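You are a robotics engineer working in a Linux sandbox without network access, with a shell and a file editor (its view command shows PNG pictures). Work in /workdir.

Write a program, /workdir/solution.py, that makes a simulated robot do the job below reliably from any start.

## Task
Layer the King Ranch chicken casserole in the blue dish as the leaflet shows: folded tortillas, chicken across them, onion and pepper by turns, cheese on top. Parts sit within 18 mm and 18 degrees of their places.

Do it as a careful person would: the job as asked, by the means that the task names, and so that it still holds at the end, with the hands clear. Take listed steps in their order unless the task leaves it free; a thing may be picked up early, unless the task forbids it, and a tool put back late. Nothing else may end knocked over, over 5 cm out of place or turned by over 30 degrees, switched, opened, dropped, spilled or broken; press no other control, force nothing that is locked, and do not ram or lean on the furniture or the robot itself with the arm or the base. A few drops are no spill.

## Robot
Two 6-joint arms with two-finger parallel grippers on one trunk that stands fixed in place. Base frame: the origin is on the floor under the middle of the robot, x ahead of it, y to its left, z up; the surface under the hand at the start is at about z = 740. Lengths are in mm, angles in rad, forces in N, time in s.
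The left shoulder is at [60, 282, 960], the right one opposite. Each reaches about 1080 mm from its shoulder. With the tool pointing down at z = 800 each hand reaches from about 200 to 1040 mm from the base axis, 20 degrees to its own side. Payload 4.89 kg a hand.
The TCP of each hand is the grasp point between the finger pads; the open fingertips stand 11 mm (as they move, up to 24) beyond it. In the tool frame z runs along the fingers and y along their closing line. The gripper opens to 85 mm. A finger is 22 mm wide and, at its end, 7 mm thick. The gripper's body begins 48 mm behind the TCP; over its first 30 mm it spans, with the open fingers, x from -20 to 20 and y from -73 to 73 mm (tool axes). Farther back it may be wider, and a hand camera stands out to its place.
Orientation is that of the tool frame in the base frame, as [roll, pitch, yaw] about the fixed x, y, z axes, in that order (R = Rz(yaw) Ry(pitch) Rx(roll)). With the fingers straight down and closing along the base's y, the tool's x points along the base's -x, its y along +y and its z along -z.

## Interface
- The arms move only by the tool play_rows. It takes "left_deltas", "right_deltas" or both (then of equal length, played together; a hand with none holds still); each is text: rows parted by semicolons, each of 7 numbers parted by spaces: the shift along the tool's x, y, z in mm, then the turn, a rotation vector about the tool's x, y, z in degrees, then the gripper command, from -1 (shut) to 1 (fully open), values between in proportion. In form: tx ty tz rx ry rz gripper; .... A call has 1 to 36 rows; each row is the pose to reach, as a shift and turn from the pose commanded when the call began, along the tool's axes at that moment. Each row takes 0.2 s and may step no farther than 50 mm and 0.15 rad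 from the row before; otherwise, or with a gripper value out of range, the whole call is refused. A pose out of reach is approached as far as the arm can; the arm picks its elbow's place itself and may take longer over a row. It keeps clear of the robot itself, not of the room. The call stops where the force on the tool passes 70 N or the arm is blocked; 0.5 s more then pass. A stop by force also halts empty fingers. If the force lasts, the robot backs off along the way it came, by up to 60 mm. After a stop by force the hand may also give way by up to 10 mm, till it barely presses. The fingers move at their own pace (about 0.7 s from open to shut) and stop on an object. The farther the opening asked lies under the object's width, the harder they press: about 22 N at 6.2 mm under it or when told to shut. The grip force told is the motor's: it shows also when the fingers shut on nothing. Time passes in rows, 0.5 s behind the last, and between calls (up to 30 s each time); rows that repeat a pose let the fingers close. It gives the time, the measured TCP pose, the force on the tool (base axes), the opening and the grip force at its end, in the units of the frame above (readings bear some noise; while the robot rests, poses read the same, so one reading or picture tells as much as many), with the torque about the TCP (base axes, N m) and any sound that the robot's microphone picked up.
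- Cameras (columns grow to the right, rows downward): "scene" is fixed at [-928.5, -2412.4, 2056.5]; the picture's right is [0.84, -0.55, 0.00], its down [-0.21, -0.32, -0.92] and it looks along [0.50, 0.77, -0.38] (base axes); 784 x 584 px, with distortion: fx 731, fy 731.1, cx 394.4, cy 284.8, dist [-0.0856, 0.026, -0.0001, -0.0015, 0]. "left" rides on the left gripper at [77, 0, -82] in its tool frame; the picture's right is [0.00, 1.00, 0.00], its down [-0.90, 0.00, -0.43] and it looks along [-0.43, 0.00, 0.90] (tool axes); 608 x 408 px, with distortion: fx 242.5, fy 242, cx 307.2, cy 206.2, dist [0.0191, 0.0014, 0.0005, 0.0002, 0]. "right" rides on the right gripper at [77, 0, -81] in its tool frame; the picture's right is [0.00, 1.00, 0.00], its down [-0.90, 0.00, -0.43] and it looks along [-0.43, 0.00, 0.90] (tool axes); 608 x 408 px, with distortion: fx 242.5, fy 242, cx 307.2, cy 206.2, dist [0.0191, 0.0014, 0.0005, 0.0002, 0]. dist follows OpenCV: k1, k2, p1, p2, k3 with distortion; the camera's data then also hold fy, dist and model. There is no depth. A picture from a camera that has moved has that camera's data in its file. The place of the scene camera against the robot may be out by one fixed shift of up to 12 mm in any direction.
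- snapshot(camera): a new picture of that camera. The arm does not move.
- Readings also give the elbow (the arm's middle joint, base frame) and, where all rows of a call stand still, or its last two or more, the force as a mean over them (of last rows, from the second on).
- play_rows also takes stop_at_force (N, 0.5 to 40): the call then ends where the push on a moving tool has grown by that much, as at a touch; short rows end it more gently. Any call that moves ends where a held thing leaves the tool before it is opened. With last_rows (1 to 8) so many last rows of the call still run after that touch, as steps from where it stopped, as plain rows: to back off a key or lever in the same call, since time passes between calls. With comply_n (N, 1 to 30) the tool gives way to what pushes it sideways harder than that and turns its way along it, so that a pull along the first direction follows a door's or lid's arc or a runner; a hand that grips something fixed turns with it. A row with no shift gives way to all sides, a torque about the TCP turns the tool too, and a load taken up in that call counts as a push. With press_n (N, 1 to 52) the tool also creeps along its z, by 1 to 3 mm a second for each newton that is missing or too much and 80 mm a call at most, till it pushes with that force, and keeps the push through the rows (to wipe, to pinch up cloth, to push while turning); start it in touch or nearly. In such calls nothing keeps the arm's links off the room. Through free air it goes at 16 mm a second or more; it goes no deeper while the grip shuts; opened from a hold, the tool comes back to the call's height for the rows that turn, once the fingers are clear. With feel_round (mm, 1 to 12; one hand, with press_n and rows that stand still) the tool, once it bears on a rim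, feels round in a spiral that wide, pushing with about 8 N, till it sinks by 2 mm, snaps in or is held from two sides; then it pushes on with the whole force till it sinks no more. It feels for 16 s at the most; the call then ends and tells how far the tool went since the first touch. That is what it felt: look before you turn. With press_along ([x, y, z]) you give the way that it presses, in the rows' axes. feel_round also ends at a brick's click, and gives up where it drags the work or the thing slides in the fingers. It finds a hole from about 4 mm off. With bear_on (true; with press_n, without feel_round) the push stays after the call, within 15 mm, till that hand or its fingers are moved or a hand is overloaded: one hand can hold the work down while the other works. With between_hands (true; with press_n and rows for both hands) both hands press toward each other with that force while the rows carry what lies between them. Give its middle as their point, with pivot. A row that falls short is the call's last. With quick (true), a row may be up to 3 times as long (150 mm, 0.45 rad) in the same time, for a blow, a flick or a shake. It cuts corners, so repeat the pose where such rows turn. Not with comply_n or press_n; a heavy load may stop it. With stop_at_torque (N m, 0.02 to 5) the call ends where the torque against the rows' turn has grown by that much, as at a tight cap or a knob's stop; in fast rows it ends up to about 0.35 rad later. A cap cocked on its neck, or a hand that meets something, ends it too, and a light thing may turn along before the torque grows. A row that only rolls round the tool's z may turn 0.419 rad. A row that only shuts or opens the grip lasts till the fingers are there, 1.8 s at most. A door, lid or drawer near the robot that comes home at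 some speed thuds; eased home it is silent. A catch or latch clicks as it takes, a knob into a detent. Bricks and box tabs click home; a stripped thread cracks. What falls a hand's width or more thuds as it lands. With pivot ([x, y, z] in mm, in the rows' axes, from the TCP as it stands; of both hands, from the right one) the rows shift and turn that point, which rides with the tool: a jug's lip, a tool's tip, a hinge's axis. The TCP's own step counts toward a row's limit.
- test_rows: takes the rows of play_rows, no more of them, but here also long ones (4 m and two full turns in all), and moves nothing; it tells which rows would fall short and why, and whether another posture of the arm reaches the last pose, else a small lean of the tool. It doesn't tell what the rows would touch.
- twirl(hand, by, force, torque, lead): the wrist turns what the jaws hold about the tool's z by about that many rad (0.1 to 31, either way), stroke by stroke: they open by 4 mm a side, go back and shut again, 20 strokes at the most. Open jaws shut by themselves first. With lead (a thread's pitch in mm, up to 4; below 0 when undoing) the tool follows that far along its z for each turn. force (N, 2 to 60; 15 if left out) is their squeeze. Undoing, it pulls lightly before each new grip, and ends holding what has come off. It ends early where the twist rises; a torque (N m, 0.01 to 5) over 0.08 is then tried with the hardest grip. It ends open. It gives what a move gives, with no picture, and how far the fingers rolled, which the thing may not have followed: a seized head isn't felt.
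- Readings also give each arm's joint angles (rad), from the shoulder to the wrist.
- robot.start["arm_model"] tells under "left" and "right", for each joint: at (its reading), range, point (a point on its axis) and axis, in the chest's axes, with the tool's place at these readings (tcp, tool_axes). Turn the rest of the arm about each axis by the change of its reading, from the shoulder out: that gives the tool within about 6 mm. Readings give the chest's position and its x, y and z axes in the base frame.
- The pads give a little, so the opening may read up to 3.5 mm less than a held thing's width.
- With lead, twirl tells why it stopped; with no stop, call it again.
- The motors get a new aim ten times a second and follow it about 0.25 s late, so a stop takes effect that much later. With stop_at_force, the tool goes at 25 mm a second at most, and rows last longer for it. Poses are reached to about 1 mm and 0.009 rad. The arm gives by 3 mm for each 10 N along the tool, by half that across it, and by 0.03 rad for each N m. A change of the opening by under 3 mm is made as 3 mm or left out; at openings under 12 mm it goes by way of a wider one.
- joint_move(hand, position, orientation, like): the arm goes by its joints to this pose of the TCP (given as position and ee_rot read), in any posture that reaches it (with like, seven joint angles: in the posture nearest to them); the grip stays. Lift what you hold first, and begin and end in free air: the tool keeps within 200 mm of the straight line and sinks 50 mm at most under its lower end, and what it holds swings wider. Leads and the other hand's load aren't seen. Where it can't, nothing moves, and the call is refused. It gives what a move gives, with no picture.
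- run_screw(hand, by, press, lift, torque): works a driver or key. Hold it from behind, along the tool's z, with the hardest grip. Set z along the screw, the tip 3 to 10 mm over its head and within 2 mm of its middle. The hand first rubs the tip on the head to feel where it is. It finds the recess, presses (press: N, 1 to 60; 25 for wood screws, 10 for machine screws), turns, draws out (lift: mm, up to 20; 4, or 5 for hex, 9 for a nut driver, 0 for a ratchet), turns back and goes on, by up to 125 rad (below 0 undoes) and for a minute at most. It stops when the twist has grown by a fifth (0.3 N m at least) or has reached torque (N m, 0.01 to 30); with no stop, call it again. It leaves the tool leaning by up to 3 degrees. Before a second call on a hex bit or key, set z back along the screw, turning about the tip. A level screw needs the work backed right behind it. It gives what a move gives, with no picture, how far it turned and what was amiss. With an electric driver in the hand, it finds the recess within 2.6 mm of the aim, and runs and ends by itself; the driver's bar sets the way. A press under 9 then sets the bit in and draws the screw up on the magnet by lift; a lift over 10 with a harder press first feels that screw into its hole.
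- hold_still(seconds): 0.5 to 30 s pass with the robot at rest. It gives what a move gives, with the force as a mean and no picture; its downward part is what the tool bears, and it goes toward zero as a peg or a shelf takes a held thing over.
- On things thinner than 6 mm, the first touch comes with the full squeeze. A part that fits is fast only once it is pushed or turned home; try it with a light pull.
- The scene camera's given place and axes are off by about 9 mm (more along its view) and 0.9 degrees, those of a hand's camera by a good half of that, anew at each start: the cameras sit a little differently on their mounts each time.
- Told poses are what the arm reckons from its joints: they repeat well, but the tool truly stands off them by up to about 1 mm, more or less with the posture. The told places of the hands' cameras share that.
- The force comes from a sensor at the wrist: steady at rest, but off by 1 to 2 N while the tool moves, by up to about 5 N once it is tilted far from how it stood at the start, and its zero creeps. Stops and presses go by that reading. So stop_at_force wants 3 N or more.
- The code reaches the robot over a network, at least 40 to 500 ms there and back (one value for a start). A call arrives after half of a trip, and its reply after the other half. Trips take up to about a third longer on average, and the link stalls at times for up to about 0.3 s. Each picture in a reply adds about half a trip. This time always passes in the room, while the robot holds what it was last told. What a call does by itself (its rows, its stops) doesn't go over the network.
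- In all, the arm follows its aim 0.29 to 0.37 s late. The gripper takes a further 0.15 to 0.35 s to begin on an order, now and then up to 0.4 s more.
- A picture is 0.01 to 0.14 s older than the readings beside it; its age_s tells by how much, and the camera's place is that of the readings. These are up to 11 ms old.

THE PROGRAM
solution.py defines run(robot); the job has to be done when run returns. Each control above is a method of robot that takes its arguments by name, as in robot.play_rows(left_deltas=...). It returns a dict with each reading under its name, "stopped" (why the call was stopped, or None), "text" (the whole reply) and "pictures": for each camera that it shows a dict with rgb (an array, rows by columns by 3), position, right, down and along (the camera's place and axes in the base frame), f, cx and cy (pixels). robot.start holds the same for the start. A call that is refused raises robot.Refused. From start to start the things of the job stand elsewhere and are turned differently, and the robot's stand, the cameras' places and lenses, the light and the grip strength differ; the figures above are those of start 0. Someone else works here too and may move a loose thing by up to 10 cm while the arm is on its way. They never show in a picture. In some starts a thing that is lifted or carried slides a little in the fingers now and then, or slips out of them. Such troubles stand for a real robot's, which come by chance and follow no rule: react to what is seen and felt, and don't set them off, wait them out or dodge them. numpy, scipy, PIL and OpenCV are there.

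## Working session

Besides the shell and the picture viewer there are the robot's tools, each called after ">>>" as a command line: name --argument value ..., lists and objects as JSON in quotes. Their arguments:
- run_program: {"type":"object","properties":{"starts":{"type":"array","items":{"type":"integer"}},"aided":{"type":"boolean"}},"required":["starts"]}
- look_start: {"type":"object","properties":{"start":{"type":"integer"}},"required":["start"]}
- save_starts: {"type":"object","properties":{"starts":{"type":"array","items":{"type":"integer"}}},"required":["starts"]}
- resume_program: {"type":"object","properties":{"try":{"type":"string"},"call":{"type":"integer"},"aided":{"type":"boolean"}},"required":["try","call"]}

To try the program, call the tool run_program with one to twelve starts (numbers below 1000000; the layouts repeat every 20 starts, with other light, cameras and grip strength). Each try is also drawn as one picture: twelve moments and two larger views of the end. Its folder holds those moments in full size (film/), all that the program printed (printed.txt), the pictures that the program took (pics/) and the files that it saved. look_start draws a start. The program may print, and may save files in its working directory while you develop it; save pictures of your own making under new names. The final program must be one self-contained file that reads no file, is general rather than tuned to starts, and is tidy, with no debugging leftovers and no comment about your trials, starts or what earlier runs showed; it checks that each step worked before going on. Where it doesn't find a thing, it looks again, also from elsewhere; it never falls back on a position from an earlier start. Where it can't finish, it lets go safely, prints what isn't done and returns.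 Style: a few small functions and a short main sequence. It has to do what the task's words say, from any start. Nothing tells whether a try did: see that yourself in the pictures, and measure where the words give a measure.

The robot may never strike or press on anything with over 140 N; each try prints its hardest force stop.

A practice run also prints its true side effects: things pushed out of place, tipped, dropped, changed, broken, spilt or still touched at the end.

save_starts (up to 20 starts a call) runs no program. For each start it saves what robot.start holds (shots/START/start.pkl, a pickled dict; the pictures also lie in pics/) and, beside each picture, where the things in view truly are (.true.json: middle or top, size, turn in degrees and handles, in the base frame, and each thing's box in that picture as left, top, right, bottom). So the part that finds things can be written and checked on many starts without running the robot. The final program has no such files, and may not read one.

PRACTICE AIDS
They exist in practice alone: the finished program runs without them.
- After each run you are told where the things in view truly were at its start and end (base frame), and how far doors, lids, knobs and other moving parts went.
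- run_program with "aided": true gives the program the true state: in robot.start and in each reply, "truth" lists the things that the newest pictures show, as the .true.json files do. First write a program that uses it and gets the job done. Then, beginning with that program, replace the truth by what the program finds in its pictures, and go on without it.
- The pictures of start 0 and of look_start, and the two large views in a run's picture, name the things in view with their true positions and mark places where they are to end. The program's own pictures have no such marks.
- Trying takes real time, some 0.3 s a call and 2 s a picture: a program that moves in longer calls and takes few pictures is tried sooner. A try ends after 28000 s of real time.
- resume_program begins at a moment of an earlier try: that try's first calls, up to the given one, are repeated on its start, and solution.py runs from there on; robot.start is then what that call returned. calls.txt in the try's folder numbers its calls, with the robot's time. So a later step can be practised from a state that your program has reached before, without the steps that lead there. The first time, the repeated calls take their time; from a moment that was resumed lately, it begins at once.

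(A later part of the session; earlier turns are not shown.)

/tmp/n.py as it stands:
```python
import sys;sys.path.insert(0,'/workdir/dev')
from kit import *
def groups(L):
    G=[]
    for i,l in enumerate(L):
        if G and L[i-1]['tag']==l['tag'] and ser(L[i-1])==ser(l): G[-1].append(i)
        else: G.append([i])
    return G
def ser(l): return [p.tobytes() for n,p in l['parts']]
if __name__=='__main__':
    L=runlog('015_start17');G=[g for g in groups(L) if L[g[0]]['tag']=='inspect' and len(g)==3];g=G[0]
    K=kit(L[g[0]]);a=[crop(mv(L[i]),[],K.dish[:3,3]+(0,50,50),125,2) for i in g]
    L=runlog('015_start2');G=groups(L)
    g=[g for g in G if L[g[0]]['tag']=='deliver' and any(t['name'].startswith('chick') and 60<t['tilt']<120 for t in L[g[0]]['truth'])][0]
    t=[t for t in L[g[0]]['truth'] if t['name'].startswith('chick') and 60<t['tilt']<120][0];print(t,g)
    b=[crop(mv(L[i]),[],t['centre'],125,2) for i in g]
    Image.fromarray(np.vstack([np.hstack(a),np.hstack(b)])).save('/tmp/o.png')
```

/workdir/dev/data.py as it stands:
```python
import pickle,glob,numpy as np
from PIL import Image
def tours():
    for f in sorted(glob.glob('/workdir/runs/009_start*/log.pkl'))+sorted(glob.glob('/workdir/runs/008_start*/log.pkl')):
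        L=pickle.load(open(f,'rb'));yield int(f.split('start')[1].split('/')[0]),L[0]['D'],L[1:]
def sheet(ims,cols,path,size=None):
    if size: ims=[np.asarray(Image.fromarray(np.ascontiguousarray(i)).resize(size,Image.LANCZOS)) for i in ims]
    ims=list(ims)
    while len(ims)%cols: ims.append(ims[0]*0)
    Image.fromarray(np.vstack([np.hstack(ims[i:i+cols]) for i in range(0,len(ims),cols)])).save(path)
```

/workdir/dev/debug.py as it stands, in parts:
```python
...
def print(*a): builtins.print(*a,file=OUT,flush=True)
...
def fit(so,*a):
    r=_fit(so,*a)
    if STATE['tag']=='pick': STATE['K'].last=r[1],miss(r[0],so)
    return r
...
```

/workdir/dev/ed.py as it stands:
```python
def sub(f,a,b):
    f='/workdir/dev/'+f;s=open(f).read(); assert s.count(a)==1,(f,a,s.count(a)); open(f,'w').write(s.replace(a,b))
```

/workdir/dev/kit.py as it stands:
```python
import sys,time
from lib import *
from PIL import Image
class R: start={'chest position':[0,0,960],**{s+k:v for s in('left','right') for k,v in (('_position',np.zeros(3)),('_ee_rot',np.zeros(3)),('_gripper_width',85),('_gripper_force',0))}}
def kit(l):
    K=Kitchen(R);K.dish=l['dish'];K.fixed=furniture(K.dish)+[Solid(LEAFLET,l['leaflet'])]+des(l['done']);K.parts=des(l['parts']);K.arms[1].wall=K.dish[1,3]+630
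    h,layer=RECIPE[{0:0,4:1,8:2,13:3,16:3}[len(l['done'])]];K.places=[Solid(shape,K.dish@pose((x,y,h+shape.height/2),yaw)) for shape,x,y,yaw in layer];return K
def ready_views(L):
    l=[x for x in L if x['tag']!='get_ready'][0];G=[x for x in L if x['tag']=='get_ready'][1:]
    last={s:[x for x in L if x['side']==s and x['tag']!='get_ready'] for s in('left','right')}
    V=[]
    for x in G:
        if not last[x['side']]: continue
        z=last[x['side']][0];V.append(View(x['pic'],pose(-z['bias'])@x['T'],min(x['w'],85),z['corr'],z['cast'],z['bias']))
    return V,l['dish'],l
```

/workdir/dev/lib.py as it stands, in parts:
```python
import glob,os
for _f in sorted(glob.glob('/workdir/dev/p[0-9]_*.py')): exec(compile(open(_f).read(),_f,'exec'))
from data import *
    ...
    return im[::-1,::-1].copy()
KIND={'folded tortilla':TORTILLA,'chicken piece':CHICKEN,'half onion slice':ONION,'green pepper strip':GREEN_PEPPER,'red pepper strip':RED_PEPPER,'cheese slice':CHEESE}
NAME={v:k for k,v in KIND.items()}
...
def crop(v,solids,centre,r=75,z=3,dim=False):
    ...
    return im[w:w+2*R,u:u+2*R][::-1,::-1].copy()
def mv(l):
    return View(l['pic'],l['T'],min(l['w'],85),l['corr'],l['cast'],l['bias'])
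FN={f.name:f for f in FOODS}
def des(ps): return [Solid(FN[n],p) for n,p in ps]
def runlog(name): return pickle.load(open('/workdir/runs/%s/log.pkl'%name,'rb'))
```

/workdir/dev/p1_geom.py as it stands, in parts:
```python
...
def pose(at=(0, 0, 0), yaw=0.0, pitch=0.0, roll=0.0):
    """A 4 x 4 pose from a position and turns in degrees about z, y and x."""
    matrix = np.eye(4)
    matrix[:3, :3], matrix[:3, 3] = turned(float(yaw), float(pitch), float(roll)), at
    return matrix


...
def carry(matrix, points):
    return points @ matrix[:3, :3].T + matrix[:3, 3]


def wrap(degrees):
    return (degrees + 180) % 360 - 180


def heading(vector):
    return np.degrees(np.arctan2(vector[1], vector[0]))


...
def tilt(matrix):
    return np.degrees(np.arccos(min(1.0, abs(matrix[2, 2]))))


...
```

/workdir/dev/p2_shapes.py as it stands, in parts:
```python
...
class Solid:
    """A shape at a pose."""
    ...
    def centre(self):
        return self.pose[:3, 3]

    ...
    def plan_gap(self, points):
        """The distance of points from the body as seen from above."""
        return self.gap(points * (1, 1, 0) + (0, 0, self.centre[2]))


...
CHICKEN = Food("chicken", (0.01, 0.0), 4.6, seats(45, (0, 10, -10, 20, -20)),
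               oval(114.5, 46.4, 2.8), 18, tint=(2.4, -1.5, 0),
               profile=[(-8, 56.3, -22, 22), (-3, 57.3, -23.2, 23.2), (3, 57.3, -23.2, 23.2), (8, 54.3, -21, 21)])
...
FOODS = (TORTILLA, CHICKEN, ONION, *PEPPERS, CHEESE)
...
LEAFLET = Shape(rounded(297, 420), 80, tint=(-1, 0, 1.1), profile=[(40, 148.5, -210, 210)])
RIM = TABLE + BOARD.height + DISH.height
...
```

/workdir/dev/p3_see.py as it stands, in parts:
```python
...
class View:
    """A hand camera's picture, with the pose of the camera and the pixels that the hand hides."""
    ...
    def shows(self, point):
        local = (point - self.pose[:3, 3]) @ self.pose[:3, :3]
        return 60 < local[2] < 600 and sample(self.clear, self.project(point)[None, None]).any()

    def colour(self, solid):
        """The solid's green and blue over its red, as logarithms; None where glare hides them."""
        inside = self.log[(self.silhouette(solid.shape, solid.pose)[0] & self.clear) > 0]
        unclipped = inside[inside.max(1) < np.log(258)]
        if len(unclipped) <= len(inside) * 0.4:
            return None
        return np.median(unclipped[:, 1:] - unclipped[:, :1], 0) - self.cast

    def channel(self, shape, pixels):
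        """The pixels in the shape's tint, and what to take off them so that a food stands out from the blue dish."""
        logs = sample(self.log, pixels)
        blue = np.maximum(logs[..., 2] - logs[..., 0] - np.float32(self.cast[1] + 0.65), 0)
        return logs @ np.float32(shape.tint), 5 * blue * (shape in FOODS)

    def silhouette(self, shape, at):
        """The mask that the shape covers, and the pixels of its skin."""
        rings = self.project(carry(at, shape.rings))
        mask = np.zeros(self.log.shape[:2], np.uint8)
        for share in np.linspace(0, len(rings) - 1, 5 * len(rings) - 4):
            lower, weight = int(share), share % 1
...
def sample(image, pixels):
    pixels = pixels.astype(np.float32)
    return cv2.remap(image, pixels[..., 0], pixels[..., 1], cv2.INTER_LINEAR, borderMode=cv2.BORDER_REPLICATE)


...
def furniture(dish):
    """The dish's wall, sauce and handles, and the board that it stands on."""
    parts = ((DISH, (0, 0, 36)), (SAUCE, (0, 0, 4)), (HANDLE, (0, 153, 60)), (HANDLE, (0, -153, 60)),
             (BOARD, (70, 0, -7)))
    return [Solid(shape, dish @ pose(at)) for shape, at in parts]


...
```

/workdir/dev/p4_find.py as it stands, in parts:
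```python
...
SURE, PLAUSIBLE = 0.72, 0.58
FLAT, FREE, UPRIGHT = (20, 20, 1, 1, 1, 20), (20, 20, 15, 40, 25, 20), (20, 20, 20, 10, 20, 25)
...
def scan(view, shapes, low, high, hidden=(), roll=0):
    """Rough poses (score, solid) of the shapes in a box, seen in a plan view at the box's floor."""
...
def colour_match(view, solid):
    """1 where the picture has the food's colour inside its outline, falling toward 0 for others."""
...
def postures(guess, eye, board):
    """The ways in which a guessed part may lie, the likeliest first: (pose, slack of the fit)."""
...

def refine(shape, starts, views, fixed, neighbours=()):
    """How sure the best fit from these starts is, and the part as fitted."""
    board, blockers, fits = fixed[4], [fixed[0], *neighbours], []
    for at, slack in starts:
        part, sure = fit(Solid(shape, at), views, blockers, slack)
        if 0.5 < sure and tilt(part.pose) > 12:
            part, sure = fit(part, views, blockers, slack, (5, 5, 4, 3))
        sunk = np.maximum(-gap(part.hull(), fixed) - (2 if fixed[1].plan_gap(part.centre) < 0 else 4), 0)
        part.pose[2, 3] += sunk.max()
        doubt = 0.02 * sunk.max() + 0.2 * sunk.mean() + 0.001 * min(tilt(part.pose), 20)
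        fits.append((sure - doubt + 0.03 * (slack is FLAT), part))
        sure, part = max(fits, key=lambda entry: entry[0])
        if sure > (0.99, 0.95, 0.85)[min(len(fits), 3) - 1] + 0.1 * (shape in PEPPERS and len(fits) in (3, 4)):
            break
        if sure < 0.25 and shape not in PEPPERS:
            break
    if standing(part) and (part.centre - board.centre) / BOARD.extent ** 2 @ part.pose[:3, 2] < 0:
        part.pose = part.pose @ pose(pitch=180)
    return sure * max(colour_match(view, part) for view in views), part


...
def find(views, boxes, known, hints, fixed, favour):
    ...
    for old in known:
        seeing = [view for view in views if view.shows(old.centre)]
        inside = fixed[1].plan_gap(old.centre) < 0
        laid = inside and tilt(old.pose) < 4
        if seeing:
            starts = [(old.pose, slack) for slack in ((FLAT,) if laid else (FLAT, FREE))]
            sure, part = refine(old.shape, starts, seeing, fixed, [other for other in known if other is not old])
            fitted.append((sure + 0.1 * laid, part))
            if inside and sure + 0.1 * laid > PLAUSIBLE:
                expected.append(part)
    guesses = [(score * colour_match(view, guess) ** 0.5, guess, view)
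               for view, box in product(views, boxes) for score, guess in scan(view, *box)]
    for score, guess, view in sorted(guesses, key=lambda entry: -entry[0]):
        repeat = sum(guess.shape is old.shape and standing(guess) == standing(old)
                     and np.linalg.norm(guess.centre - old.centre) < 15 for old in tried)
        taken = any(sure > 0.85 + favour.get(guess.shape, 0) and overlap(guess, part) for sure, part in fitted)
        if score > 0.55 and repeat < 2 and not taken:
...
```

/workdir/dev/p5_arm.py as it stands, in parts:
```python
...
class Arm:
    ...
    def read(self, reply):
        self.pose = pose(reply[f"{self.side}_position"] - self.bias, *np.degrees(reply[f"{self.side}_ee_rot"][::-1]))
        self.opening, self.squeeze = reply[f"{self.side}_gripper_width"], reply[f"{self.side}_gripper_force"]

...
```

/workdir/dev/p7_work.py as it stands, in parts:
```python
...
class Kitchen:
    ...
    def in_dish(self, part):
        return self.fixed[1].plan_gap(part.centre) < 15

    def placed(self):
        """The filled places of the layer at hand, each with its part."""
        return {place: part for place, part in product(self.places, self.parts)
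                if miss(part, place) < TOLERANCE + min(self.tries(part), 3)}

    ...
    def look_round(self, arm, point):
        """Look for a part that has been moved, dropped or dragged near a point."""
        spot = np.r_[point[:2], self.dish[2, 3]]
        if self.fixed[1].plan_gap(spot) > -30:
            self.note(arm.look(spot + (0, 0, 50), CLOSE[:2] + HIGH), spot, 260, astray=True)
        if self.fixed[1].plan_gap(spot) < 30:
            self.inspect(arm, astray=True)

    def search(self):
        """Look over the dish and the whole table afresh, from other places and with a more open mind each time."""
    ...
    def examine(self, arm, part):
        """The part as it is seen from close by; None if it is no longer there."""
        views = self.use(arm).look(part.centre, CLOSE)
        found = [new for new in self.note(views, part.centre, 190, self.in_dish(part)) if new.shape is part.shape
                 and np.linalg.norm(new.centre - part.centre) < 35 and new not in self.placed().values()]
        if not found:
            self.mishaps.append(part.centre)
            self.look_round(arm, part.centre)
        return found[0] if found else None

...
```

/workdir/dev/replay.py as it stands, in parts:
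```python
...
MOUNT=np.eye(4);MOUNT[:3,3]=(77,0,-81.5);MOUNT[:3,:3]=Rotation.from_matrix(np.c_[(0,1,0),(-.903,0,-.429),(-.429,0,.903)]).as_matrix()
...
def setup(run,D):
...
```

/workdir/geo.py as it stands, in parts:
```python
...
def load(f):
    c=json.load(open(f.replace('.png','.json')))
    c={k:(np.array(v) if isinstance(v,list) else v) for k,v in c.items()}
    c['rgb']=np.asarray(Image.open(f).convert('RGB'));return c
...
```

```bash
cd /workdir/dev; cat > /tmp/mk2.py <<'EOF'
# add unaided 175/176 (bright) from their pictures
import sys;sys.path.insert(0,'/workdir/dev')
from replay import *
P,dish,get=setup('043_start176',(580,20,754))
T=[dict(name='chicken piece',centre=c,yaw=y,tilt=t) for c,y,t in (([455,-362,760],1,9),([610,-236,763],-90,0),([690,-236,763],-90,0),([770,-236,763],-90,0))]
def ent(n):
    v=get(n);tool=v.told@np.linalg.inv(MOUNT);return dict(pic=v.picture,T=tool,w=85,corr=np.linalg.inv(v.told)@v.pose,cast=v.cast,bias=0,truth=T)
sets=[('sweep',[ent(n) for n in ns]) for ns in ((6,9,12,14,17,19,22),(192,194,196,198,200,202),(214,216,218,220))]
pickle.dump(dict(sets=sets,dish=dish,leaflet=dish@pose((390,0,95),0,-60)),open('/tmp/ch/043_start176.pkl','wb'))
EOF
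python3 /tmp/mk2.py
cat > /tmp/ev.py <<'EOF'
import sys,os;os.environ['OMP_NUM_THREADS']=os.environ['OPENBLAS_NUM_THREADS']='1';sys.path.insert(0,'/workdir/dev')
import lib
from kit import *
cv2.setNumThreads(1)
from multiprocessing import Pool
exec(open(sys.argv[1]).read())
base=View.channel
def gained(l,g):
    if g==1: return mv(l)
    return mv(dict(l,pic=dict(l['pic'],rgb=np.clip(l['pic']['rgb']*g,0,255).astype(np.uint8))))
def one(f):
    D=pickle.load(open(f,'rb'));F=furniture(D['dish'])+[Solid(LEAFLET,D['leaflet'])];out=[]
    for gain in GAINS:
      for tag,G in D['sets']:
        V=[gained(l,gain) for l in G];T=[]
        for l in G:
            for t in l['truth'] or []:
                if t['name']=='chicken piece' and t['tilt']<40 and F[1].plan_gap(np.array(t['centre'],float))>29 and not any(np.linalg.norm(np.subtract(u['centre'],t['centre']))<5 for u in T): T.append(t)
        if tag!='sweep':
            aim=np.mean([v.pose[:3,3] for v in V],0)+((58,0,-195) if tag=='examine' else (0,0,0))
            if tag=='pick': aim=carry(G[0]['T'],np.array([0,0,50.]))
            T=[t for t in T if np.linalg.norm((aim-t['centre'])[:2])<35][:1]
        else: T=sorted(T,key=lambda t:t['centre'][0]);T=T[:1]+T[-1:]
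        for t in T:
            c=np.array(t['centre'],float);table=F[4].plan_gap(c)>-35
            for name,ch in VARIANTS.items():
                View.channel=ch or base
                g=[(s*colour_match(v,x)**.5,x,v) for v in V for s,x in scan(v,[CHICKEN],np.r_[c[:2]-100,763],c[:2]+100,[F[0]]) if np.linalg.norm(x.centre-c)<20] if tag!='pick' else []
                sc=max([x[0] for x in g],default=0);see=[v for v in V if v.shows(c)]
                if not see: continue
                if tag=='pick':
                    if t['tilt']>3: continue
                    p,sure=fit(Solid(CHICKEN,pose(c,t['yaw'])),V,F[:1],(10,10,1,1,1,10));sc=1
                else:
                    _,x,v=max(g,key=lambda e:e[0]) if g else (0,Solid(CHICKEN,pose(c,t['yaw'])),see[0])
                    sure,p=refine(CHICKEN,postures(x,v.pose[:3,3],F[4]),see,F)
                out.append((name,gain,tag,bool(table),os.path.basename(f)[:-4],float(sc),float(sure),np.linalg.norm((p.centre-c)[:2]),p.centre[2]-c[2],abs(wrap(2*(heading(p.pose[:3,0])-t['yaw']))/2),tilt(p.pose)-t['tilt']))
    return out
with Pool(2) as P: R=sum(P.map(one,sorted(glob.glob('/tmp/ch/*.pkl')),1),[])
pickle.dump(R,open('/tmp/ev.pkl','wb'))
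for gain in GAINS:
  for tag in('sweep','examine','pick'):
    for table in(False,True):
        print('--',gain,tag,'edge/table' if table else 'board')
        for name in VARIANTS:
            A=np.array([r[5:] for r in R if r[:4]==(name,gain,tag,table)])
            if len(A): print('%-10s n%3d miss %2d scan min %.2f p10 %.2f | sure min %.2f p10 %.2f | xy p90 %.1f max %.1f z mean %.1f max %.1f yaw %.1f tilt %.1f'%(name,len(A),((A[:,0]<.55)|(A[:,1]<.72)).sum(),A[:,0].min(),np.percentile(A[:,0],10),A[:,1].min(),np.percentile(A[:,1],10),np.percentile(A[:,2],90),A[:,2].max(),A[:,3].mean(),abs(A[:,3]).max(),A[:,4].max(),abs(A[:,5]).max()))
EOF
cat > /tmp/v1.py <<'EOF'
GAINS=(1,1.3)
def mkv(tint,declip=False,floor=None):
    def ch(self,shape,pixels):
        logs=sample(self.log,pixels)
        blue=np.maximum(logs[...,2]-logs[...,0]-np.float32(self.cast[1]+0.65),0)
        if floor is not None:
            logs[...,0]=np.maximum(logs[...,0],logs[...,1]-np.float32(self.cast[0]+floor))
        if declip:
            w=np.clip((logs[...,0]-np.log(245))/(np.log(262/245)),0,1)
            logs[...,0]+=w*np.maximum(logs[...,1]-np.float32(self.cast[0]-0.03)-logs[...,0],0)
        return logs@np.float32(tint),5*blue
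    return ch
VARIANTS={'now':None,'declip':mkv((2.4,-1.5,0),True),'floor-.05':mkv((2.4,-1.5,0),floor=-.05),'R':mkv((1,0,0),True),'1.5':mkv((1.5,-.5,0),True),'RG':mkv((.5,.5,0))}
EOF
time timeout 3000 python3 /tmp/ev.py /tmp/v1.py
```

```text
-- 1 sweep board
-- 1 sweep edge/table
now        n120 miss  5 scan min 0.00 p10 0.83 | sure min 0.43 p10 0.88 | xy p90 1.9 max 2.5 z mean 0.3 max 8.7 yaw 2.4 tilt 21.7
declip     n120 miss  1 scan min 0.68 p10 0.88 | sure min 0.52 p10 0.88 | xy p90 1.9 max 2.4 z mean 0.3 max 4.9 yaw 2.6 tilt 21.7
floor-.05  n120 miss  1 scan min 0.85 p10 0.91 | sure min 0.56 p10 0.89 | xy p90 1.8 max 2.3 z mean 0.1 max 5.5 yaw 2.2 tilt 21.8
R          n120 miss  1 scan min 0.85 p10 0.91 | sure min 0.59 p10 0.89 | xy p90 2.0 max 2.6 z mean 0.8 max 5.8 yaw 2.3 tilt 22.5
1.5        n120 miss  1 scan min 0.85 p10 0.91 | sure min 0.58 p10 0.88 | xy p90 2.1 max 2.4 z mean 0.7 max 5.8 yaw 2.1 tilt 22.3
RG         n120 miss  1 scan min 0.85 p10 0.92 | sure min 0.59 p10 0.88 | xy p90 2.1 max 2.6 z mean 0.9 max 5.6 yaw 2.4 tilt 22.6
-- 1 examine board
-- 1 examine edge/table
now        n255 miss  1 scan min 0.50 p10 0.86 | sure min 0.72 p10 0.95 | xy p90 1.7 max 2.7 z mean -0.5 max 2.4 yaw 0.9 tilt 0.6
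declip     n255 miss  0 scan min 0.72 p10 0.90 | sure min 0.78 p10 0.94 | xy p90 1.7 max 2.9 z mean -0.5 max 2.5 yaw 1.0 tilt 1.2
floor-.05  n255 miss  0 scan min 0.74 p10 0.93 | sure min 0.81 p10 0.94 | xy p90 1.7 max 2.9 z mean -0.5 max 2.5 yaw 0.9 tilt 0.7
R          n255 miss  0 scan min 0.75 p10 0.93 | sure min 0.81 p10 0.94 | xy p90 1.7 max 2.9 z mean -0.5 max 2.4 yaw 0.8 tilt 2.0
1.5        n255 miss  0 scan min 0.75 p10 0.93 | sure min 0.81 p10 0.94 | xy p90 1.7 max 2.8 z mean -0.5 max 2.5 yaw 0.9 tilt 4.6
RG         n255 miss  0 scan min 0.75 p10 0.94 | sure min 0.81 p10 0.93 | xy p90 1.7 max 2.9 z mean -0.5 max 2.7 yaw 0.8 tilt 2.5
-- 1 pick board
-- 1 pick edge/table
now        n236 miss  0 scan min 1.00 p10 1.00 | sure min 0.78 p10 0.92 | xy p90 2.0 max 2.9 z mean -0.2 max 0.5 yaw 0.9 tilt 0.3
declip     n236 miss  0 scan min 1.00 p10 1.00 | sure min 0.84 p10 0.92 | xy p90 2.0 max 2.9 z mean -0.3 max 0.7 yaw 0.9 tilt 0.3
floor-.05  n236 miss  0 scan min 1.00 p10 1.00 | sure min 0.87 p10 0.92 | xy p90 2.0 max 3.0 z mean -0.3 max 0.6 yaw 0.8 tilt 0.3
R          n236 miss  0 scan min 1.00 p10 1.00 | sure min 0.87 p10 0.91 | xy p90 2.0 max 2.9 z mean -0.2 max 0.6 yaw 0.7 tilt 0.4
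1.5        n236 miss  0 scan min 1.00 p10 1.00 | sure min 0.88 p10 0.92 | xy p90 2.0 max 2.9 z mean -0.2 max 0.6 yaw 0.8 tilt 0.3
RG         n236 miss  0 scan min 1.00 p10 1.00 | sure min 0.87 p10 0.91 | xy p90 2.0 max 2.9 z mean -0.2 max 0.6 yaw 0.7 tilt 0.4
-- 1.3 sweep board
-- 1.3 sweep edge/table
now        n120 miss 21 scan min 0.00 p10 0.00 | sure min 0.30 p10 0.62 | xy p90 2.3 max 17.1 z mean 0.9 max 16.8 yaw 4.6 tilt 23.9
declip     n120 miss  2 scan min 0.70 p10 0.86 | sure min 0.68 p10 0.82 | xy p90 1.8 max 2.5 z mean 0.0 max 5.2 yaw 2.2 tilt 22.7
floor-.05  n120 miss  0 scan min 0.76 p10 0.89 | sure min 0.75 p10 0.86 | xy p90 1.8 max 2.4 z mean 0.1 max 5.4 yaw 2.1 tilt 21.8
R          n120 miss  0 scan min 0.80 p10 0.90 | sure min 0.74 p10 0.84 | xy p90 2.0 max 2.5 z mean 0.7 max 5.5 yaw 2.3 tilt 23.0
1.5        n120 miss  0 scan min 0.78 p10 0.89 | sure min 0.73 p10 0.84 | xy p90 2.0 max 2.7 z mean 0.3 max 5.3 yaw 2.2 tilt 22.3
RG         n120 miss  1 scan min 0.70 p10 0.89 | sure min 0.70 p10 0.84 | xy p90 2.1 max 2.7 z mean 1.1 max 5.5 yaw 2.2 tilt 22.9
-- 1.3 examine board
-- 1.3 examine edge/table
now        n255 miss 24 scan min 0.00 p10 0.61 | sure min 0.45 p10 0.74 | xy p90 1.7 max 13.1 z mean -0.3 max 2.6 yaw 23.1 tilt 8.0
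declip     n255 miss  0 scan min 0.68 p10 0.89 | sure min 0.80 p10 0.89 | xy p90 1.8 max 2.7 z mean -0.6 max 3.1 yaw 1.1 tilt 1.7
floor-.05  n255 miss  0 scan min 0.70 p10 0.91 | sure min 0.82 p10 0.90 | xy p90 1.7 max 2.7 z mean -0.5 max 2.7 yaw 0.9 tilt 1.2
R          n255 miss  0 scan min 0.69 p10 0.93 | sure min 0.81 p10 0.90 | xy p90 1.7 max 2.8 z mean -0.5 max 2.8 yaw 0.8 tilt 1.2
1.5        n255 miss  0 scan min 0.70 p10 0.92 | sure min 0.82 p10 0.90 | xy p90 1.7 max 2.7 z mean -0.6 max 2.9 yaw 0.9 tilt 2.7
RG         n255 miss  0 scan min 0.69 p10 0.92 | sure min 0.79 p10 0.90 | xy p90 1.7 max 2.8 z mean -0.5 max 2.7 yaw 0.8 tilt 1.9
-- 1.3 pick board
-- 1.3 pick edge/table
now        n236 miss 10 scan min 1.00 p10 1.00 | sure min 0.42 p10 0.86 | xy p90 2.1 max 4.6 z mean -0.2 max 0.5 yaw 1.5 tilt 0.3
declip     n236 miss  0 scan min 1.00 p10 1.00 | sure min 0.81 p10 0.90 | xy p90 2.1 max 3.0 z mean -0.3 max 0.7 yaw 1.1 tilt 0.3
floor-.05  n236 miss  0 scan min 1.00 p10 1.00 | sure min 0.86 p10 0.92 | xy p90 2.0 max 3.0 z mean -0.3 max 0.5 yaw 0.8 tilt 0.3
R          n236 miss  0 scan min 1.00 p10 1.00 | sure min 0.87 p10 0.91 | xy p90 2.0 max 2.9 z mean -0.2 max 0.6 yaw 0.7 tilt 0.3
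1.5        n236 miss  0 scan min 1.00 p10 1.00 | sure min 0.87 p10 0.91 | xy p90 2.0 max 3.0 z mean -0.2 max 0.6 yaw 0.8 tilt 0.3
RG         n236 miss  0 scan min 1.00 p10 1.00 | sure min 0.86 p10 0.91 | xy p90 2.0 max 2.9 z mean -0.2 max 0.6 yaw 0.7 tilt 0.4
real	8m38.064s
user	16m56.439s
sys	0m3.304s
```

```bash
cd /workdir/dev; python3 - <<'EOF'
from ed import sub
sub('p3_see.py','''        """The pixels in the shape's tint, and what to take off them so that a food stands out from the blue dish."""
        logs = sample(self.log, pixels)
        blue = np.maximum(logs[..., 2] - logs[..., 0] - np.float32(self.cast[1] + 0.65), 0)
''','''        """The pixels in the shape's tint, and what to take off them so that a food stands out from the blue dish.

        Red is the first to be clipped by glare; where the tint needs it, it is made up from the green.
        """
        logs = sample(self.log, pixels)
        red, green, blue = np.moveaxis(logs, -1, 0)
        blue = np.maximum(blue - red - np.float32(self.cast[1] + 0.65), 0)
        if shape.tint[0] > 0:
            red += np.clip((red - np.log(240)) / 0.07, 0, 1) * np.maximum(green - self.cast[0] + 0.04 - red, 0)
''')
sub('p4_find.py','''        doubt = 0.02 * sunk.max() + 0.2 * sunk.mean() + 0.001 * min(tilt(part.pose), 20)
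''','''        doubt = 0.02 * (sunk.max() + through_wall(part, fixed[1])) + 0.2 * sunk.mean() + min(tilt(part.pose), 20) / 1000
''')
sub('p4_find.py','''def refine(shape''','''def through_wall(part, sauce):
    """How far a part reaches beyond the middle of the dish's wall, as a reflection in its glaze does."""
    hull = part.hull()
    beyond = sauce.plan_gap(hull[hull[:, 2] < RIM - 5]) - 5
    return 3 * max(0, min(beyond.max(initial=0), -beyond.min(initial=0)))


def refine(shape''')
EOF
grep -n "def mv" -A2 lib.py
python3 - <<'EOF'
import re
s=open('/workdir/dev/lib.py').read()
s=s.replace('''def mv(l):
    return View(l['pic'],''','''GAIN=float(os.environ.get('GAIN',1))
def gp(p): return p if GAIN==1 else dict(p,rgb=np.clip(p['rgb']*GAIN,0,255).astype(np.uint8))
def mv(l):
    return View(gp(l['pic']),''')
open('/workdir/dev/lib.py','w').write(s)
s=open('/workdir/dev/kit.py').read()
s=s.replace("V.append(View(x['pic']","V.append(View(gp(x['pic'])")
open('/workdir/dev/kit.py','w').write(s)
EOF
time GAIN=1.25 timeout 570 python3 /tmp/c7.py '035*' '044*' '041*' 2>&1 | cut -c1-260
```

```text
50:def mv(l):
51-    return View(l['pic'],l['T'],min(l['w'],85),l['corr'],l['cast'],l['bias'])
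52-FN={f.name:f for f in FOODS}
035_start111 16/16 cpu 32 free 0.66 tortilla | 
035_start113 16/16 cpu 29 free 0.65 tortilla | 
035_start121 16/16 cpu 32 free 0.68 tortilla | 
035_start123 16/16 cpu 32 free 0.65 tortilla | 
035_start125 17/16 cpu 31 free 0.77 tortilla | PHANTOM tortilla [-168. -533.   -7.] t0 0.77
035_start128 16/16 cpu 31 free 0.63 tortilla | 
035_start129 16/16 cpu 19 free 0.53 tortilla | 
035_start130 16/16 cpu 22 free 0.69 tortilla | 
035_start134 16/16 cpu 21 free 0.68 tortilla | 
035_start136 16/16 cpu 25 free 0.71 tortilla | 
041_start140 16/16 cpu 30 free 0.63 tortilla | 
041_start159 16/16 cpu 27 free 0.70 tortilla | 
044_start169 16/16 cpu 32 free 0.00  | 
044_start173 16/16 cpu 30 free 0.66 tortilla | 
044_start175 16/16 cpu 41 free 0.69 tortilla | chicken t0 0.80 (onion 0.72)
044_start179 17/16 cpu 31 free 0.72 tortilla | PHANTOM tortilla [ 108. -533.   -7.] t0 0.72
real	4m0.571s
user	7m47.924s
sys	0m2.261s
```

```bash
cd /workdir/dev; export OMP_NUM_THREADS=1 OPENBLAS_NUM_THREADS=1; time GAIN=1.25 timeout 2500 python3 /tmp/a4.py '035*' '044*' '041*' 2>&1 | cut -c1-260
```

```text
291 inspections 40 bad
035_start121 130 2 EXTRA chicken [-26.4  62.2  31.1] t0 -1.00
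041_start140 89 2 MISS folded  [-13.5 118.7  15. ] t0 | MISS folded  [-13.5 -68.3  15. ] t0
041_start159 89 2 MISS folded  [-11.4 117.6  15. ] t0 | MISS folded  [-13.4 -69.4  15. ] t0 | EXTRA tortill [ -3.8 -71.1  18.9] t8 -1.00
044_start169 311 4 EXTRA onion [  30.3 -138.4   30.9] t89 -1.00
044_start169 331 4 EXTRA onion [  30.3 -138.4   30.9] t89 -1.00
044_start169 351 4 EXTRA onion [  30.3 -138.4   30.9] t89 -1.00
044_start169 371 4 EXTRA onion [  30.3 -138.4   30.9] t89 -1.00
044_start169 391 4 EXTRA onion [  30.3 -138.4   30.9] t89 -1.00
044_start169 416 2 EXTRA onion [  30.3 -138.4   30.9] t89 -1.00
044_start169 437 2 EXTRA onion [  30.3 -138.4   30.9] t89 -1.00
044_start169 458 2 EXTRA onion [  30.3 -138.4   30.9] t89 -1.00
044_start169 496 2 EXTRA onion [  30.3 -138.4   30.9] t89 -1.00
044_start169 516 2 EXTRA onion [  30.3 -138.4   30.9] t89 -1.00
044_start169 536 2 EXTRA onion [  30.3 -138.4   30.9] t89 -1.00
044_start169 556 2 EXTRA onion [  30.3 -138.4   30.9] t89 -1.00
044_start173 374 4 EXTRA onion [ -19.4 -138.9   31.7] t89 -1.00
044_start173 394 4 EXTRA onion [ -18.  -138.8   31.9] t90 -1.00
044_start173 414 4 EXTRA onion [ -19.  -138.7   31.8] t89 -1.00
044_start173 434 4 EXTRA onion [ -19.  -138.7   31.8] t89 -1.00
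044_start173 454 4 EXTRA onion [ -19.  -138.7   31.8] t89 -1.00
044_start173 479 2 EXTRA onion [ -18.1 -133.7   43.1] t86 -1.00
044_start173 500 2 EXTRA onion [ -18.1 -133.7   43.1] t86 -1.00
044_start173 521 2 EXTRA onion [ -18.1 -133.7   43.1] t86 -1.00
044_start173 542 2 EXTRA onion [ -18.1 -133.7   43.1] t86 -1.00
044_start173 562 2 EXTRA onion [ -18.1 -133.7   43.1] t86 -1.00
044_start173 582 2 EXTRA onion [ -18.1 -133.7   43.1] t86 -1.00
044_start173 603 2 EXTRA onion [ -18.1 -133.7   43.1] t86 -1.00
044_start179 210 2 EXTRA onion [  9.1 -88.9  46.8] t0 -1.00
044_start179 226 4 EXTRA onion [   5.3 -147.5   25.5] t25 -1.00 | EXTRA onion [  9.9 -88.3  46.8] t0 -1.00
044_start179 246 4 EXTRA onion [  17.5 -147.    26.7] t25 -1.00
044_start179 266 4 EXTRA onion [  17.6 -147.4   26.1] t25 -1.00 | EXTRA onion [  9.  -89.6  46.7] t0 -1.00
044_start179 286 4 EXTRA onion [  16.4 -146.4   26.4] t28 -1.00
044_start179 306 4 EXTRA onion [  25.3 -147.2   23.1] t30 -1.00
044_start179 331 2 EXTRA onion [  17.6 -146.8   26.1] t27 -1.00
044_start179 352 2 EXTRA onion [  17.6 -146.8   26.1] t27 -1.00
044_start179 373 2 EXTRA onion [  17.6 -146.8   26.1] t27 -1.00
044_start179 395 2 EXTRA onion [  17.6 -146.8   26.1] t27 -1.00
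044_start179 415 2 EXTRA onion [  17.6 -146.8   26.1] t27 -1.00
044_start179 435 2 EXTRA onion [  17.6 -146.8   26.1] t27 -1.00
044_start179 455 2 EXTRA onion [  17.6 -146.8   26.1] t27 -1.00
real	7m44.260s
user	14m15.424s
sys	0m6.702s
```

```bash
cat > /tmp/e3.py <<'EOF'
import sys,os;os.environ['OMP_NUM_THREADS']=os.environ['OPENBLAS_NUM_THREADS']='1';sys.path.insert(0,'/workdir/dev');sys.path.insert(0,'/tmp')
import lib
from kit import *
from n import groups
cv2.setNumThreads(1)
from multiprocessing import Pool
def one(name):
    out=[]
    try: L=runlog(name)
    except Exception: return out
    for g in groups(L):
        l=L[g[0]]
        if l['tag']!='inspect' or l.get('leaflet') is None or not l['truth'] or len(g)!=2: continue
        K=kit(l);T=[t for t in L[g[-1]]['truth'] if t['name'] in KIND and K.fixed[1].plan_gap(np.array(t['centre']))<15]
        known=[p for p in K.parts if K.in_dish(p)];likely=known+[p for p in K.places if p not in K.placed()]
        for gain in (1,1.25):
            lib.GAIN=gain;V=[mv(L[i]) for i in g]
            for old in likely:
                if tilt(old.pose)>4: continue
                s,p=refine(old.shape,[(old.pose,FLAT)],V,K.fixed,[o for o in likely if o is not old])
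                d=min([np.linalg.norm(p.centre-t['centre']) for t in T if KIND[t['name']] is p.shape],default=99)
                out.append((name,l['n'],gain,old.shape.name,old in known,float(d),float(s),[v.colour(p) is None for v in V]))
    return out
names=sorted(os.path.basename(p) for pat in sys.argv[1:] for p in glob.glob('/workdir/runs/'+pat))
with Pool(2) as P_: R=sum(P_.map(one,names,1),[])
pickle.dump(R,open('/tmp/e3.pkl','wb'))
for gain in (1,1.25):
    for f in FOODS:
        a=sorted(r[6] for r in R if r[2]==gain and r[3]==f.name and r[5]<7);b=sorted((r[6] for r in R if r[2]==gain and r[3]==f.name and r[5]>35),reverse=True)
        print(gain,f.name,'there',len(a),np.round(a[:6],2).tolist(),'empty',len(b),np.round(b[:6],2).tolist())
EOF
cd /workdir/dev; time timeout 570 python3 /tmp/e3.py '035*' '044*' '022*' '017*' '018*'
```

```text
1 tortilla there 274 [0.83, 0.84, 0.85, 0.85, 0.85, 0.85] empty 168 [0.36, 0.36, 0.35, 0.35, 0.34, 0.34]
1 chicken there 270 [0.8, 0.82, 0.83, 0.83, 0.85, 0.85] empty 162 [0.47, 0.43, 0.41, 0.39, 0.33, 0.32]
1 onion there 243 [0.66, 0.68, 0.71, 0.71, 0.72, 0.72] empty 162 [0.37, 0.37, 0.37, 0.36, 0.36, 0.34]
1 green pepper there 108 [0.75, 0.78, 0.79, 0.81, 0.81, 0.81] empty 27 [0.05, 0.04, 0.04, 0.04, 0.04, 0.04]
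1 red pepper there 54 [0.79, 0.8, 0.81, 0.81, 0.82, 0.82] empty 81 [0.03, 0.03, 0.02, 0.02, 0.02, 0.02]
1 cheese there 168 [0.56, 0.69, 0.7, 0.76, 0.77, 0.77] empty 83 [0.02, 0.02, 0.02, 0.02, 0.01, 0.01]
1.25 tortilla there 274 [0.79, 0.8, 0.83, 0.84, 0.84, 0.84] empty 168 [0.46, 0.43, 0.42, 0.41, 0.41, 0.4]
1.25 chicken there 270 [0.69, 0.7, 0.72, 0.73, 0.73, 0.74] empty 162 [0.52, 0.49, 0.48, 0.44, 0.41, 0.41]
1.25 onion there 243 [0.68, 0.68, 0.7, 0.7, 0.71, 0.71] empty 162 [0.52, 0.45, 0.44, 0.41, 0.4, 0.39]
1.25 green pepper there 108 [0.77, 0.77, 0.79, 0.79, 0.79, 0.79] empty 27 [0.05, 0.05, 0.04, 0.04, 0.04, 0.04]
1.25 red pepper there 54 [0.77, 0.81, 0.81, 0.81, 0.81, 0.82] empty 81 [0.04, 0.03, 0.02, 0.02, 0.02, 0.02]
1.25 cheese there 168 [0.68, 0.7, 0.71, 0.72, 0.72, 0.74] empty 83 [0.27, 0.24, 0.21, 0.19, 0.18, 0.15]
real	1m51.800s
user	3m28.165s
sys	0m4.084s
```

```bash
cd /workdir/dev; python3 - <<'EOF'
from ed import sub
sub('p4_find.py','''            if inside and sure + 0.1 * laid > PLAUSIBLE:''','''            if inside and sure > PLAUSIBLE:''')
sub('p7_work.py','''            self.mishaps.append(part.centre)
            self.look_round(arm, part.centre)
        return found[0]''','''            self.parts = [old for old in self.parts if old is not part]
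            self.mishaps.append(part.centre)
            self.look_round(arm, part.centre)
        return found[0]''')
EOF
cat > /tmp/e4.py <<'EOF'
import sys,os;os.environ['OMP_NUM_THREADS']=os.environ['OPENBLAS_NUM_THREADS']='1';sys.path.insert(0,'/workdir/dev')
from kit import *
ims=[]
for run in('044_start173','044_start175'):
    L=runlog(run);k=[i for i,l in enumerate(L) if l['tag']=='put' and L[i+1]['tag']=='put'][0]
    for l in L[k:k+2]:
        v=mv(l);load=des([l['load']])[0];so=Solid(load.shape,l['T']@load.pose)
        sc=[]
        for s in range(-21,22,3):
            p,sure=fit(Solid(load.shape,l['T']@pose((s,0,0))@load.pose),[v],[],(0.7,)*6,(4,3));sc.append(sure*colour_match(v,p))
        print(run,np.round(sc,2).tolist())
        ims.append(crop(v,[so],so.centre,r=170,z=2,dim=True))
Image.fromarray(np.vstack([np.hstack(ims[:2]),np.hstack(ims[2:])])).save('/tmp/m.png')
EOF
python3 /tmp/e4.py; grep -h -B1 -A1 "SLIDE seen" /workdir/runs/0{17,18,22,23,35,41,44}*/log.txt | grep -v "^--" | cut -c1-90 | head -80
```

```text
044_start173 [0.29, 0.29, 0.25, 0.24, 0.25, 0.32, 0.43, 0.53, 0.49, 0.51, 0.61, 0.61, 0.48, 0.49, 0.5]
044_start173 [0.18, 0.17, 0.19, 0.34, 0.36, 0.32, 0.31, 0.35, 0.37, 0.37, 0.31, 0.34, 0.31, 0.31, 0.26]
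044_start175 [0.39, 0.41, 0.41, 0.42, 0.43, 0.46, 0.46, 0.49, 0.48, 0.51, 0.57, 0.6, 0.61, 0.53, 0.48]
044_start175 [0.19, 0.27, 0.34, 0.31, 0.37, 0.33, 0.27, 0.29, 0.37, 0.44, 0.45, 0.47, 0.41, 0.3, 0.34]
   inhand err [-0.7 -0.5  6.4] yaw -1 tilt 0 0 SLID
   SLIDE seen [9. 0. 0.]
   inhand err [-10.2  -0.6   5.9] yaw -1 tilt 0 0 SLID
   inhand err [-0.5 -0.7 -1.7] yaw 2 tilt 20 10 
   SLIDE seen [-18.   0.   0.]
   inhand err [18.   0.4 -1.3] yaw 2 tilt 15 5 SLID
   SLIDE seen [18.  0.  0.]
  put None
   inhand err [-0.6 -1.7  3.4] yaw 0 tilt 20 20 
   SLIDE seen [12.  0.  0.]
   inhand err [-12.4  -1.2   5.7] yaw -0 tilt 20 20 SLID
   inhand err [-0.9  0.7  1.3] yaw -0 tilt 15 15 
   SLIDE seen [15.  0.  0.]
   inhand err [-15.3   0.9   1.7] yaw -0 tilt 15 15 SLID
```

View /tmp/m.png

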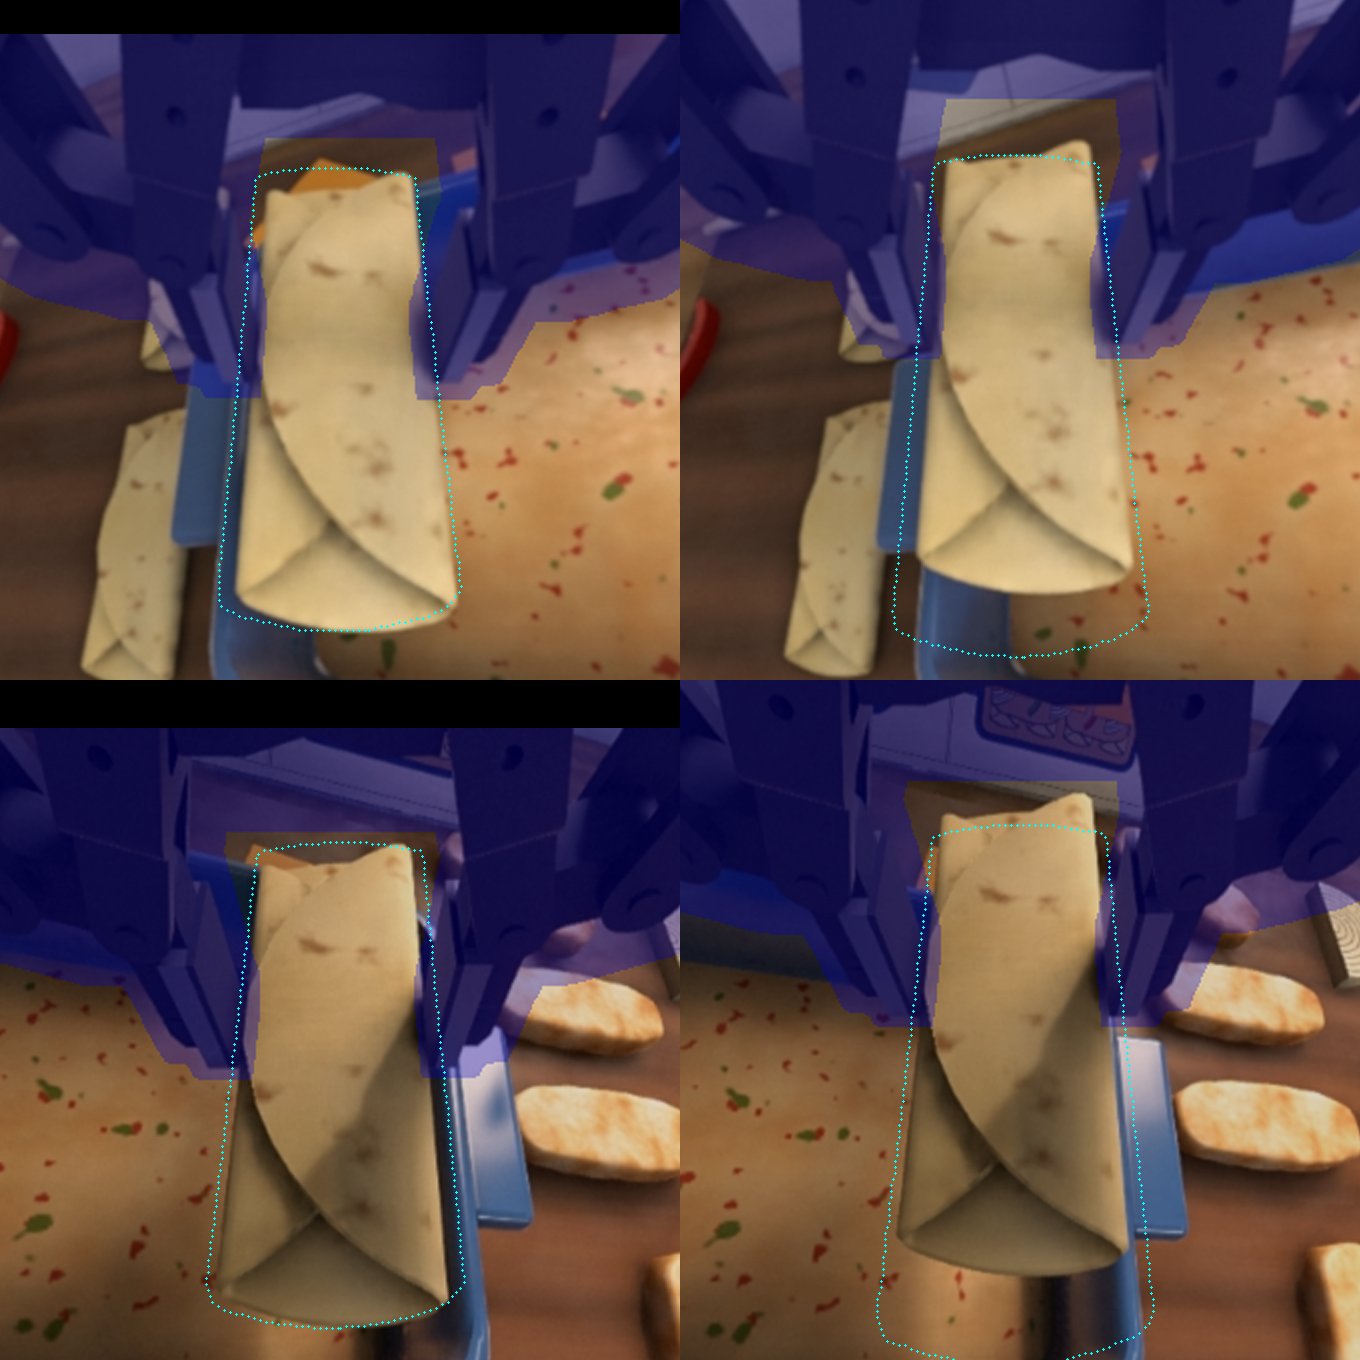

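```bash
cat > /tmp/e5.py <<'EOF'
import sys,os;os.environ['OMP_NUM_THREADS']=os.environ['OPENBLAS_NUM_THREADS']='1';sys.path.insert(0,'/workdir/dev')
from kit import *
cv2.setNumThreads(1)
from multiprocessing import Pool
def one(name):
    out=[]
    try: L=runlog(name)
    except Exception: return out
    for i,l in enumerate(L):
        if l.get('load') and l['truth'] and l['tag']=='put' and L[i-1]['tag']!='put' and 'side' in l:
            load=des([l['load']])[0];so=Solid(load.shape,l['T']@load.pose);T=[t for t in l['truth'] if KIND.get(t['name']) is so.shape]
            if not T: continue
            t=min(T,key=lambda t:np.linalg.norm(so.centre-t['centre']));e=(t['centre']-so.centre)@l['T'][:3,:3]
            out.append(dict(run=name,n=l['n'],e=e,tilt=(t['tilt'],tilt(so.pose)),l={k:l[k] for k in('pic','T','w','corr','cast','bias','load')}))
    pickle.dump(out,open('/tmp/ld/%s.pkl'%name,'wb'))
    return [(o['run'],o['n'],o['l']['load'][0],o['e'],o['tilt']) for o in out]
os.makedirs('/tmp/ld',exist_ok=True)
names=sorted(os.path.basename(os.path.dirname(p)) for p in glob.glob('/workdir/runs/*/log.pkl') if int(os.path.basename(os.path.dirname(p))[:3])>=11)
with Pool(2) as P_: R=sum(P_.map(one,names,1),[])
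print(len(R));E=np.array([r[3] for r in R]);print('x err percentiles',np.percentile(abs(E[:,0]),(50,90,99)))
for r in R:
    if abs(r[3][0])>4 or abs(r[3][2])>8: print(r[0],r[1],r[2],r[3],'%d %.0f'%r[4])
EOF
python3 /tmp/e5.py; du -sh /tmp/ld
```

```text
1081
x err percentiles [0.7 1.8 2.9]
034_start12 92 tortilla [ 5.   0.5 -0.5] 3 0
769M	/tmp/ld
```

```bash
cd /workdir/runs; grep -h -B1 "SLIDE seen" 0*/log.txt | grep inhand | cut -c1-70 | head -40; echo; grep -h "inhand" 0*/log.txt | python3 -c "
import sys,re,numpy as np
E=np.array([[float(x) for x in re.search(r'\[(.*?)\]',l).group(1).split()]+[float(re.search(r'yaw (\S+)',l).group(1))] for l in sys.stdin])
print(len(E));print(np.percentile(E,(0,1,10,50,90,99,100),axis=0).round(1))"; grep -l "inhand" 0*/log.txt | head -2; grep "inhand err" 0{08,09,10}*/log.txt | awk -F'[][]' '{split($2,a," "); if (a[1]>4||a[1]<-4) print}' | cut -c1-100
```

```text
   inhand err [-0.7 -0.8  4. ] yaw -1 tilt 5 5 SLID
   inhand err [-0.7 -0.8 -1.1] yaw 2 tilt 148 32 
   inhand err [-45.6  -0.5  -0.4] yaw 2 tilt 148 32 SLID
   inhand err [-0.7 -0.5  6.4] yaw -1 tilt 0 0 SLID
   inhand err [-0.5 -0.7 -1.7] yaw 2 tilt 20 10 
   inhand err [18.   0.4 -1.3] yaw 2 tilt 15 5 SLID
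   inhand err [ 5.   0.5 -0.5] yaw 0 tilt 3 0 SLID
   inhand err [-0.6 -1.7  3.4] yaw 0 tilt 20 20 
   inhand err [-0.9  0.7  1.3] yaw -0 tilt 15 15 

1095
[[-70.1  -3.1  -7.2  -5. ]
 [ -2.8  -2.6  -3.6  -1. ]
 [ -1.4  -1.2  -2.2   0. ]
 [  0.   -0.1  -1.    0. ]
 [  1.3   1.2   0.5   0. ]
 [  2.6   2.4   4.6   2. ]
 [ 18.    5.1   7.3  12. ]]
011_start1/log.txt
011_start10/log.txtgrep: 008*/log.txt: No such file or directory
grep: 009*/log.txt: No such file or directory
grep: 010*/log.txt: No such file or directory
```

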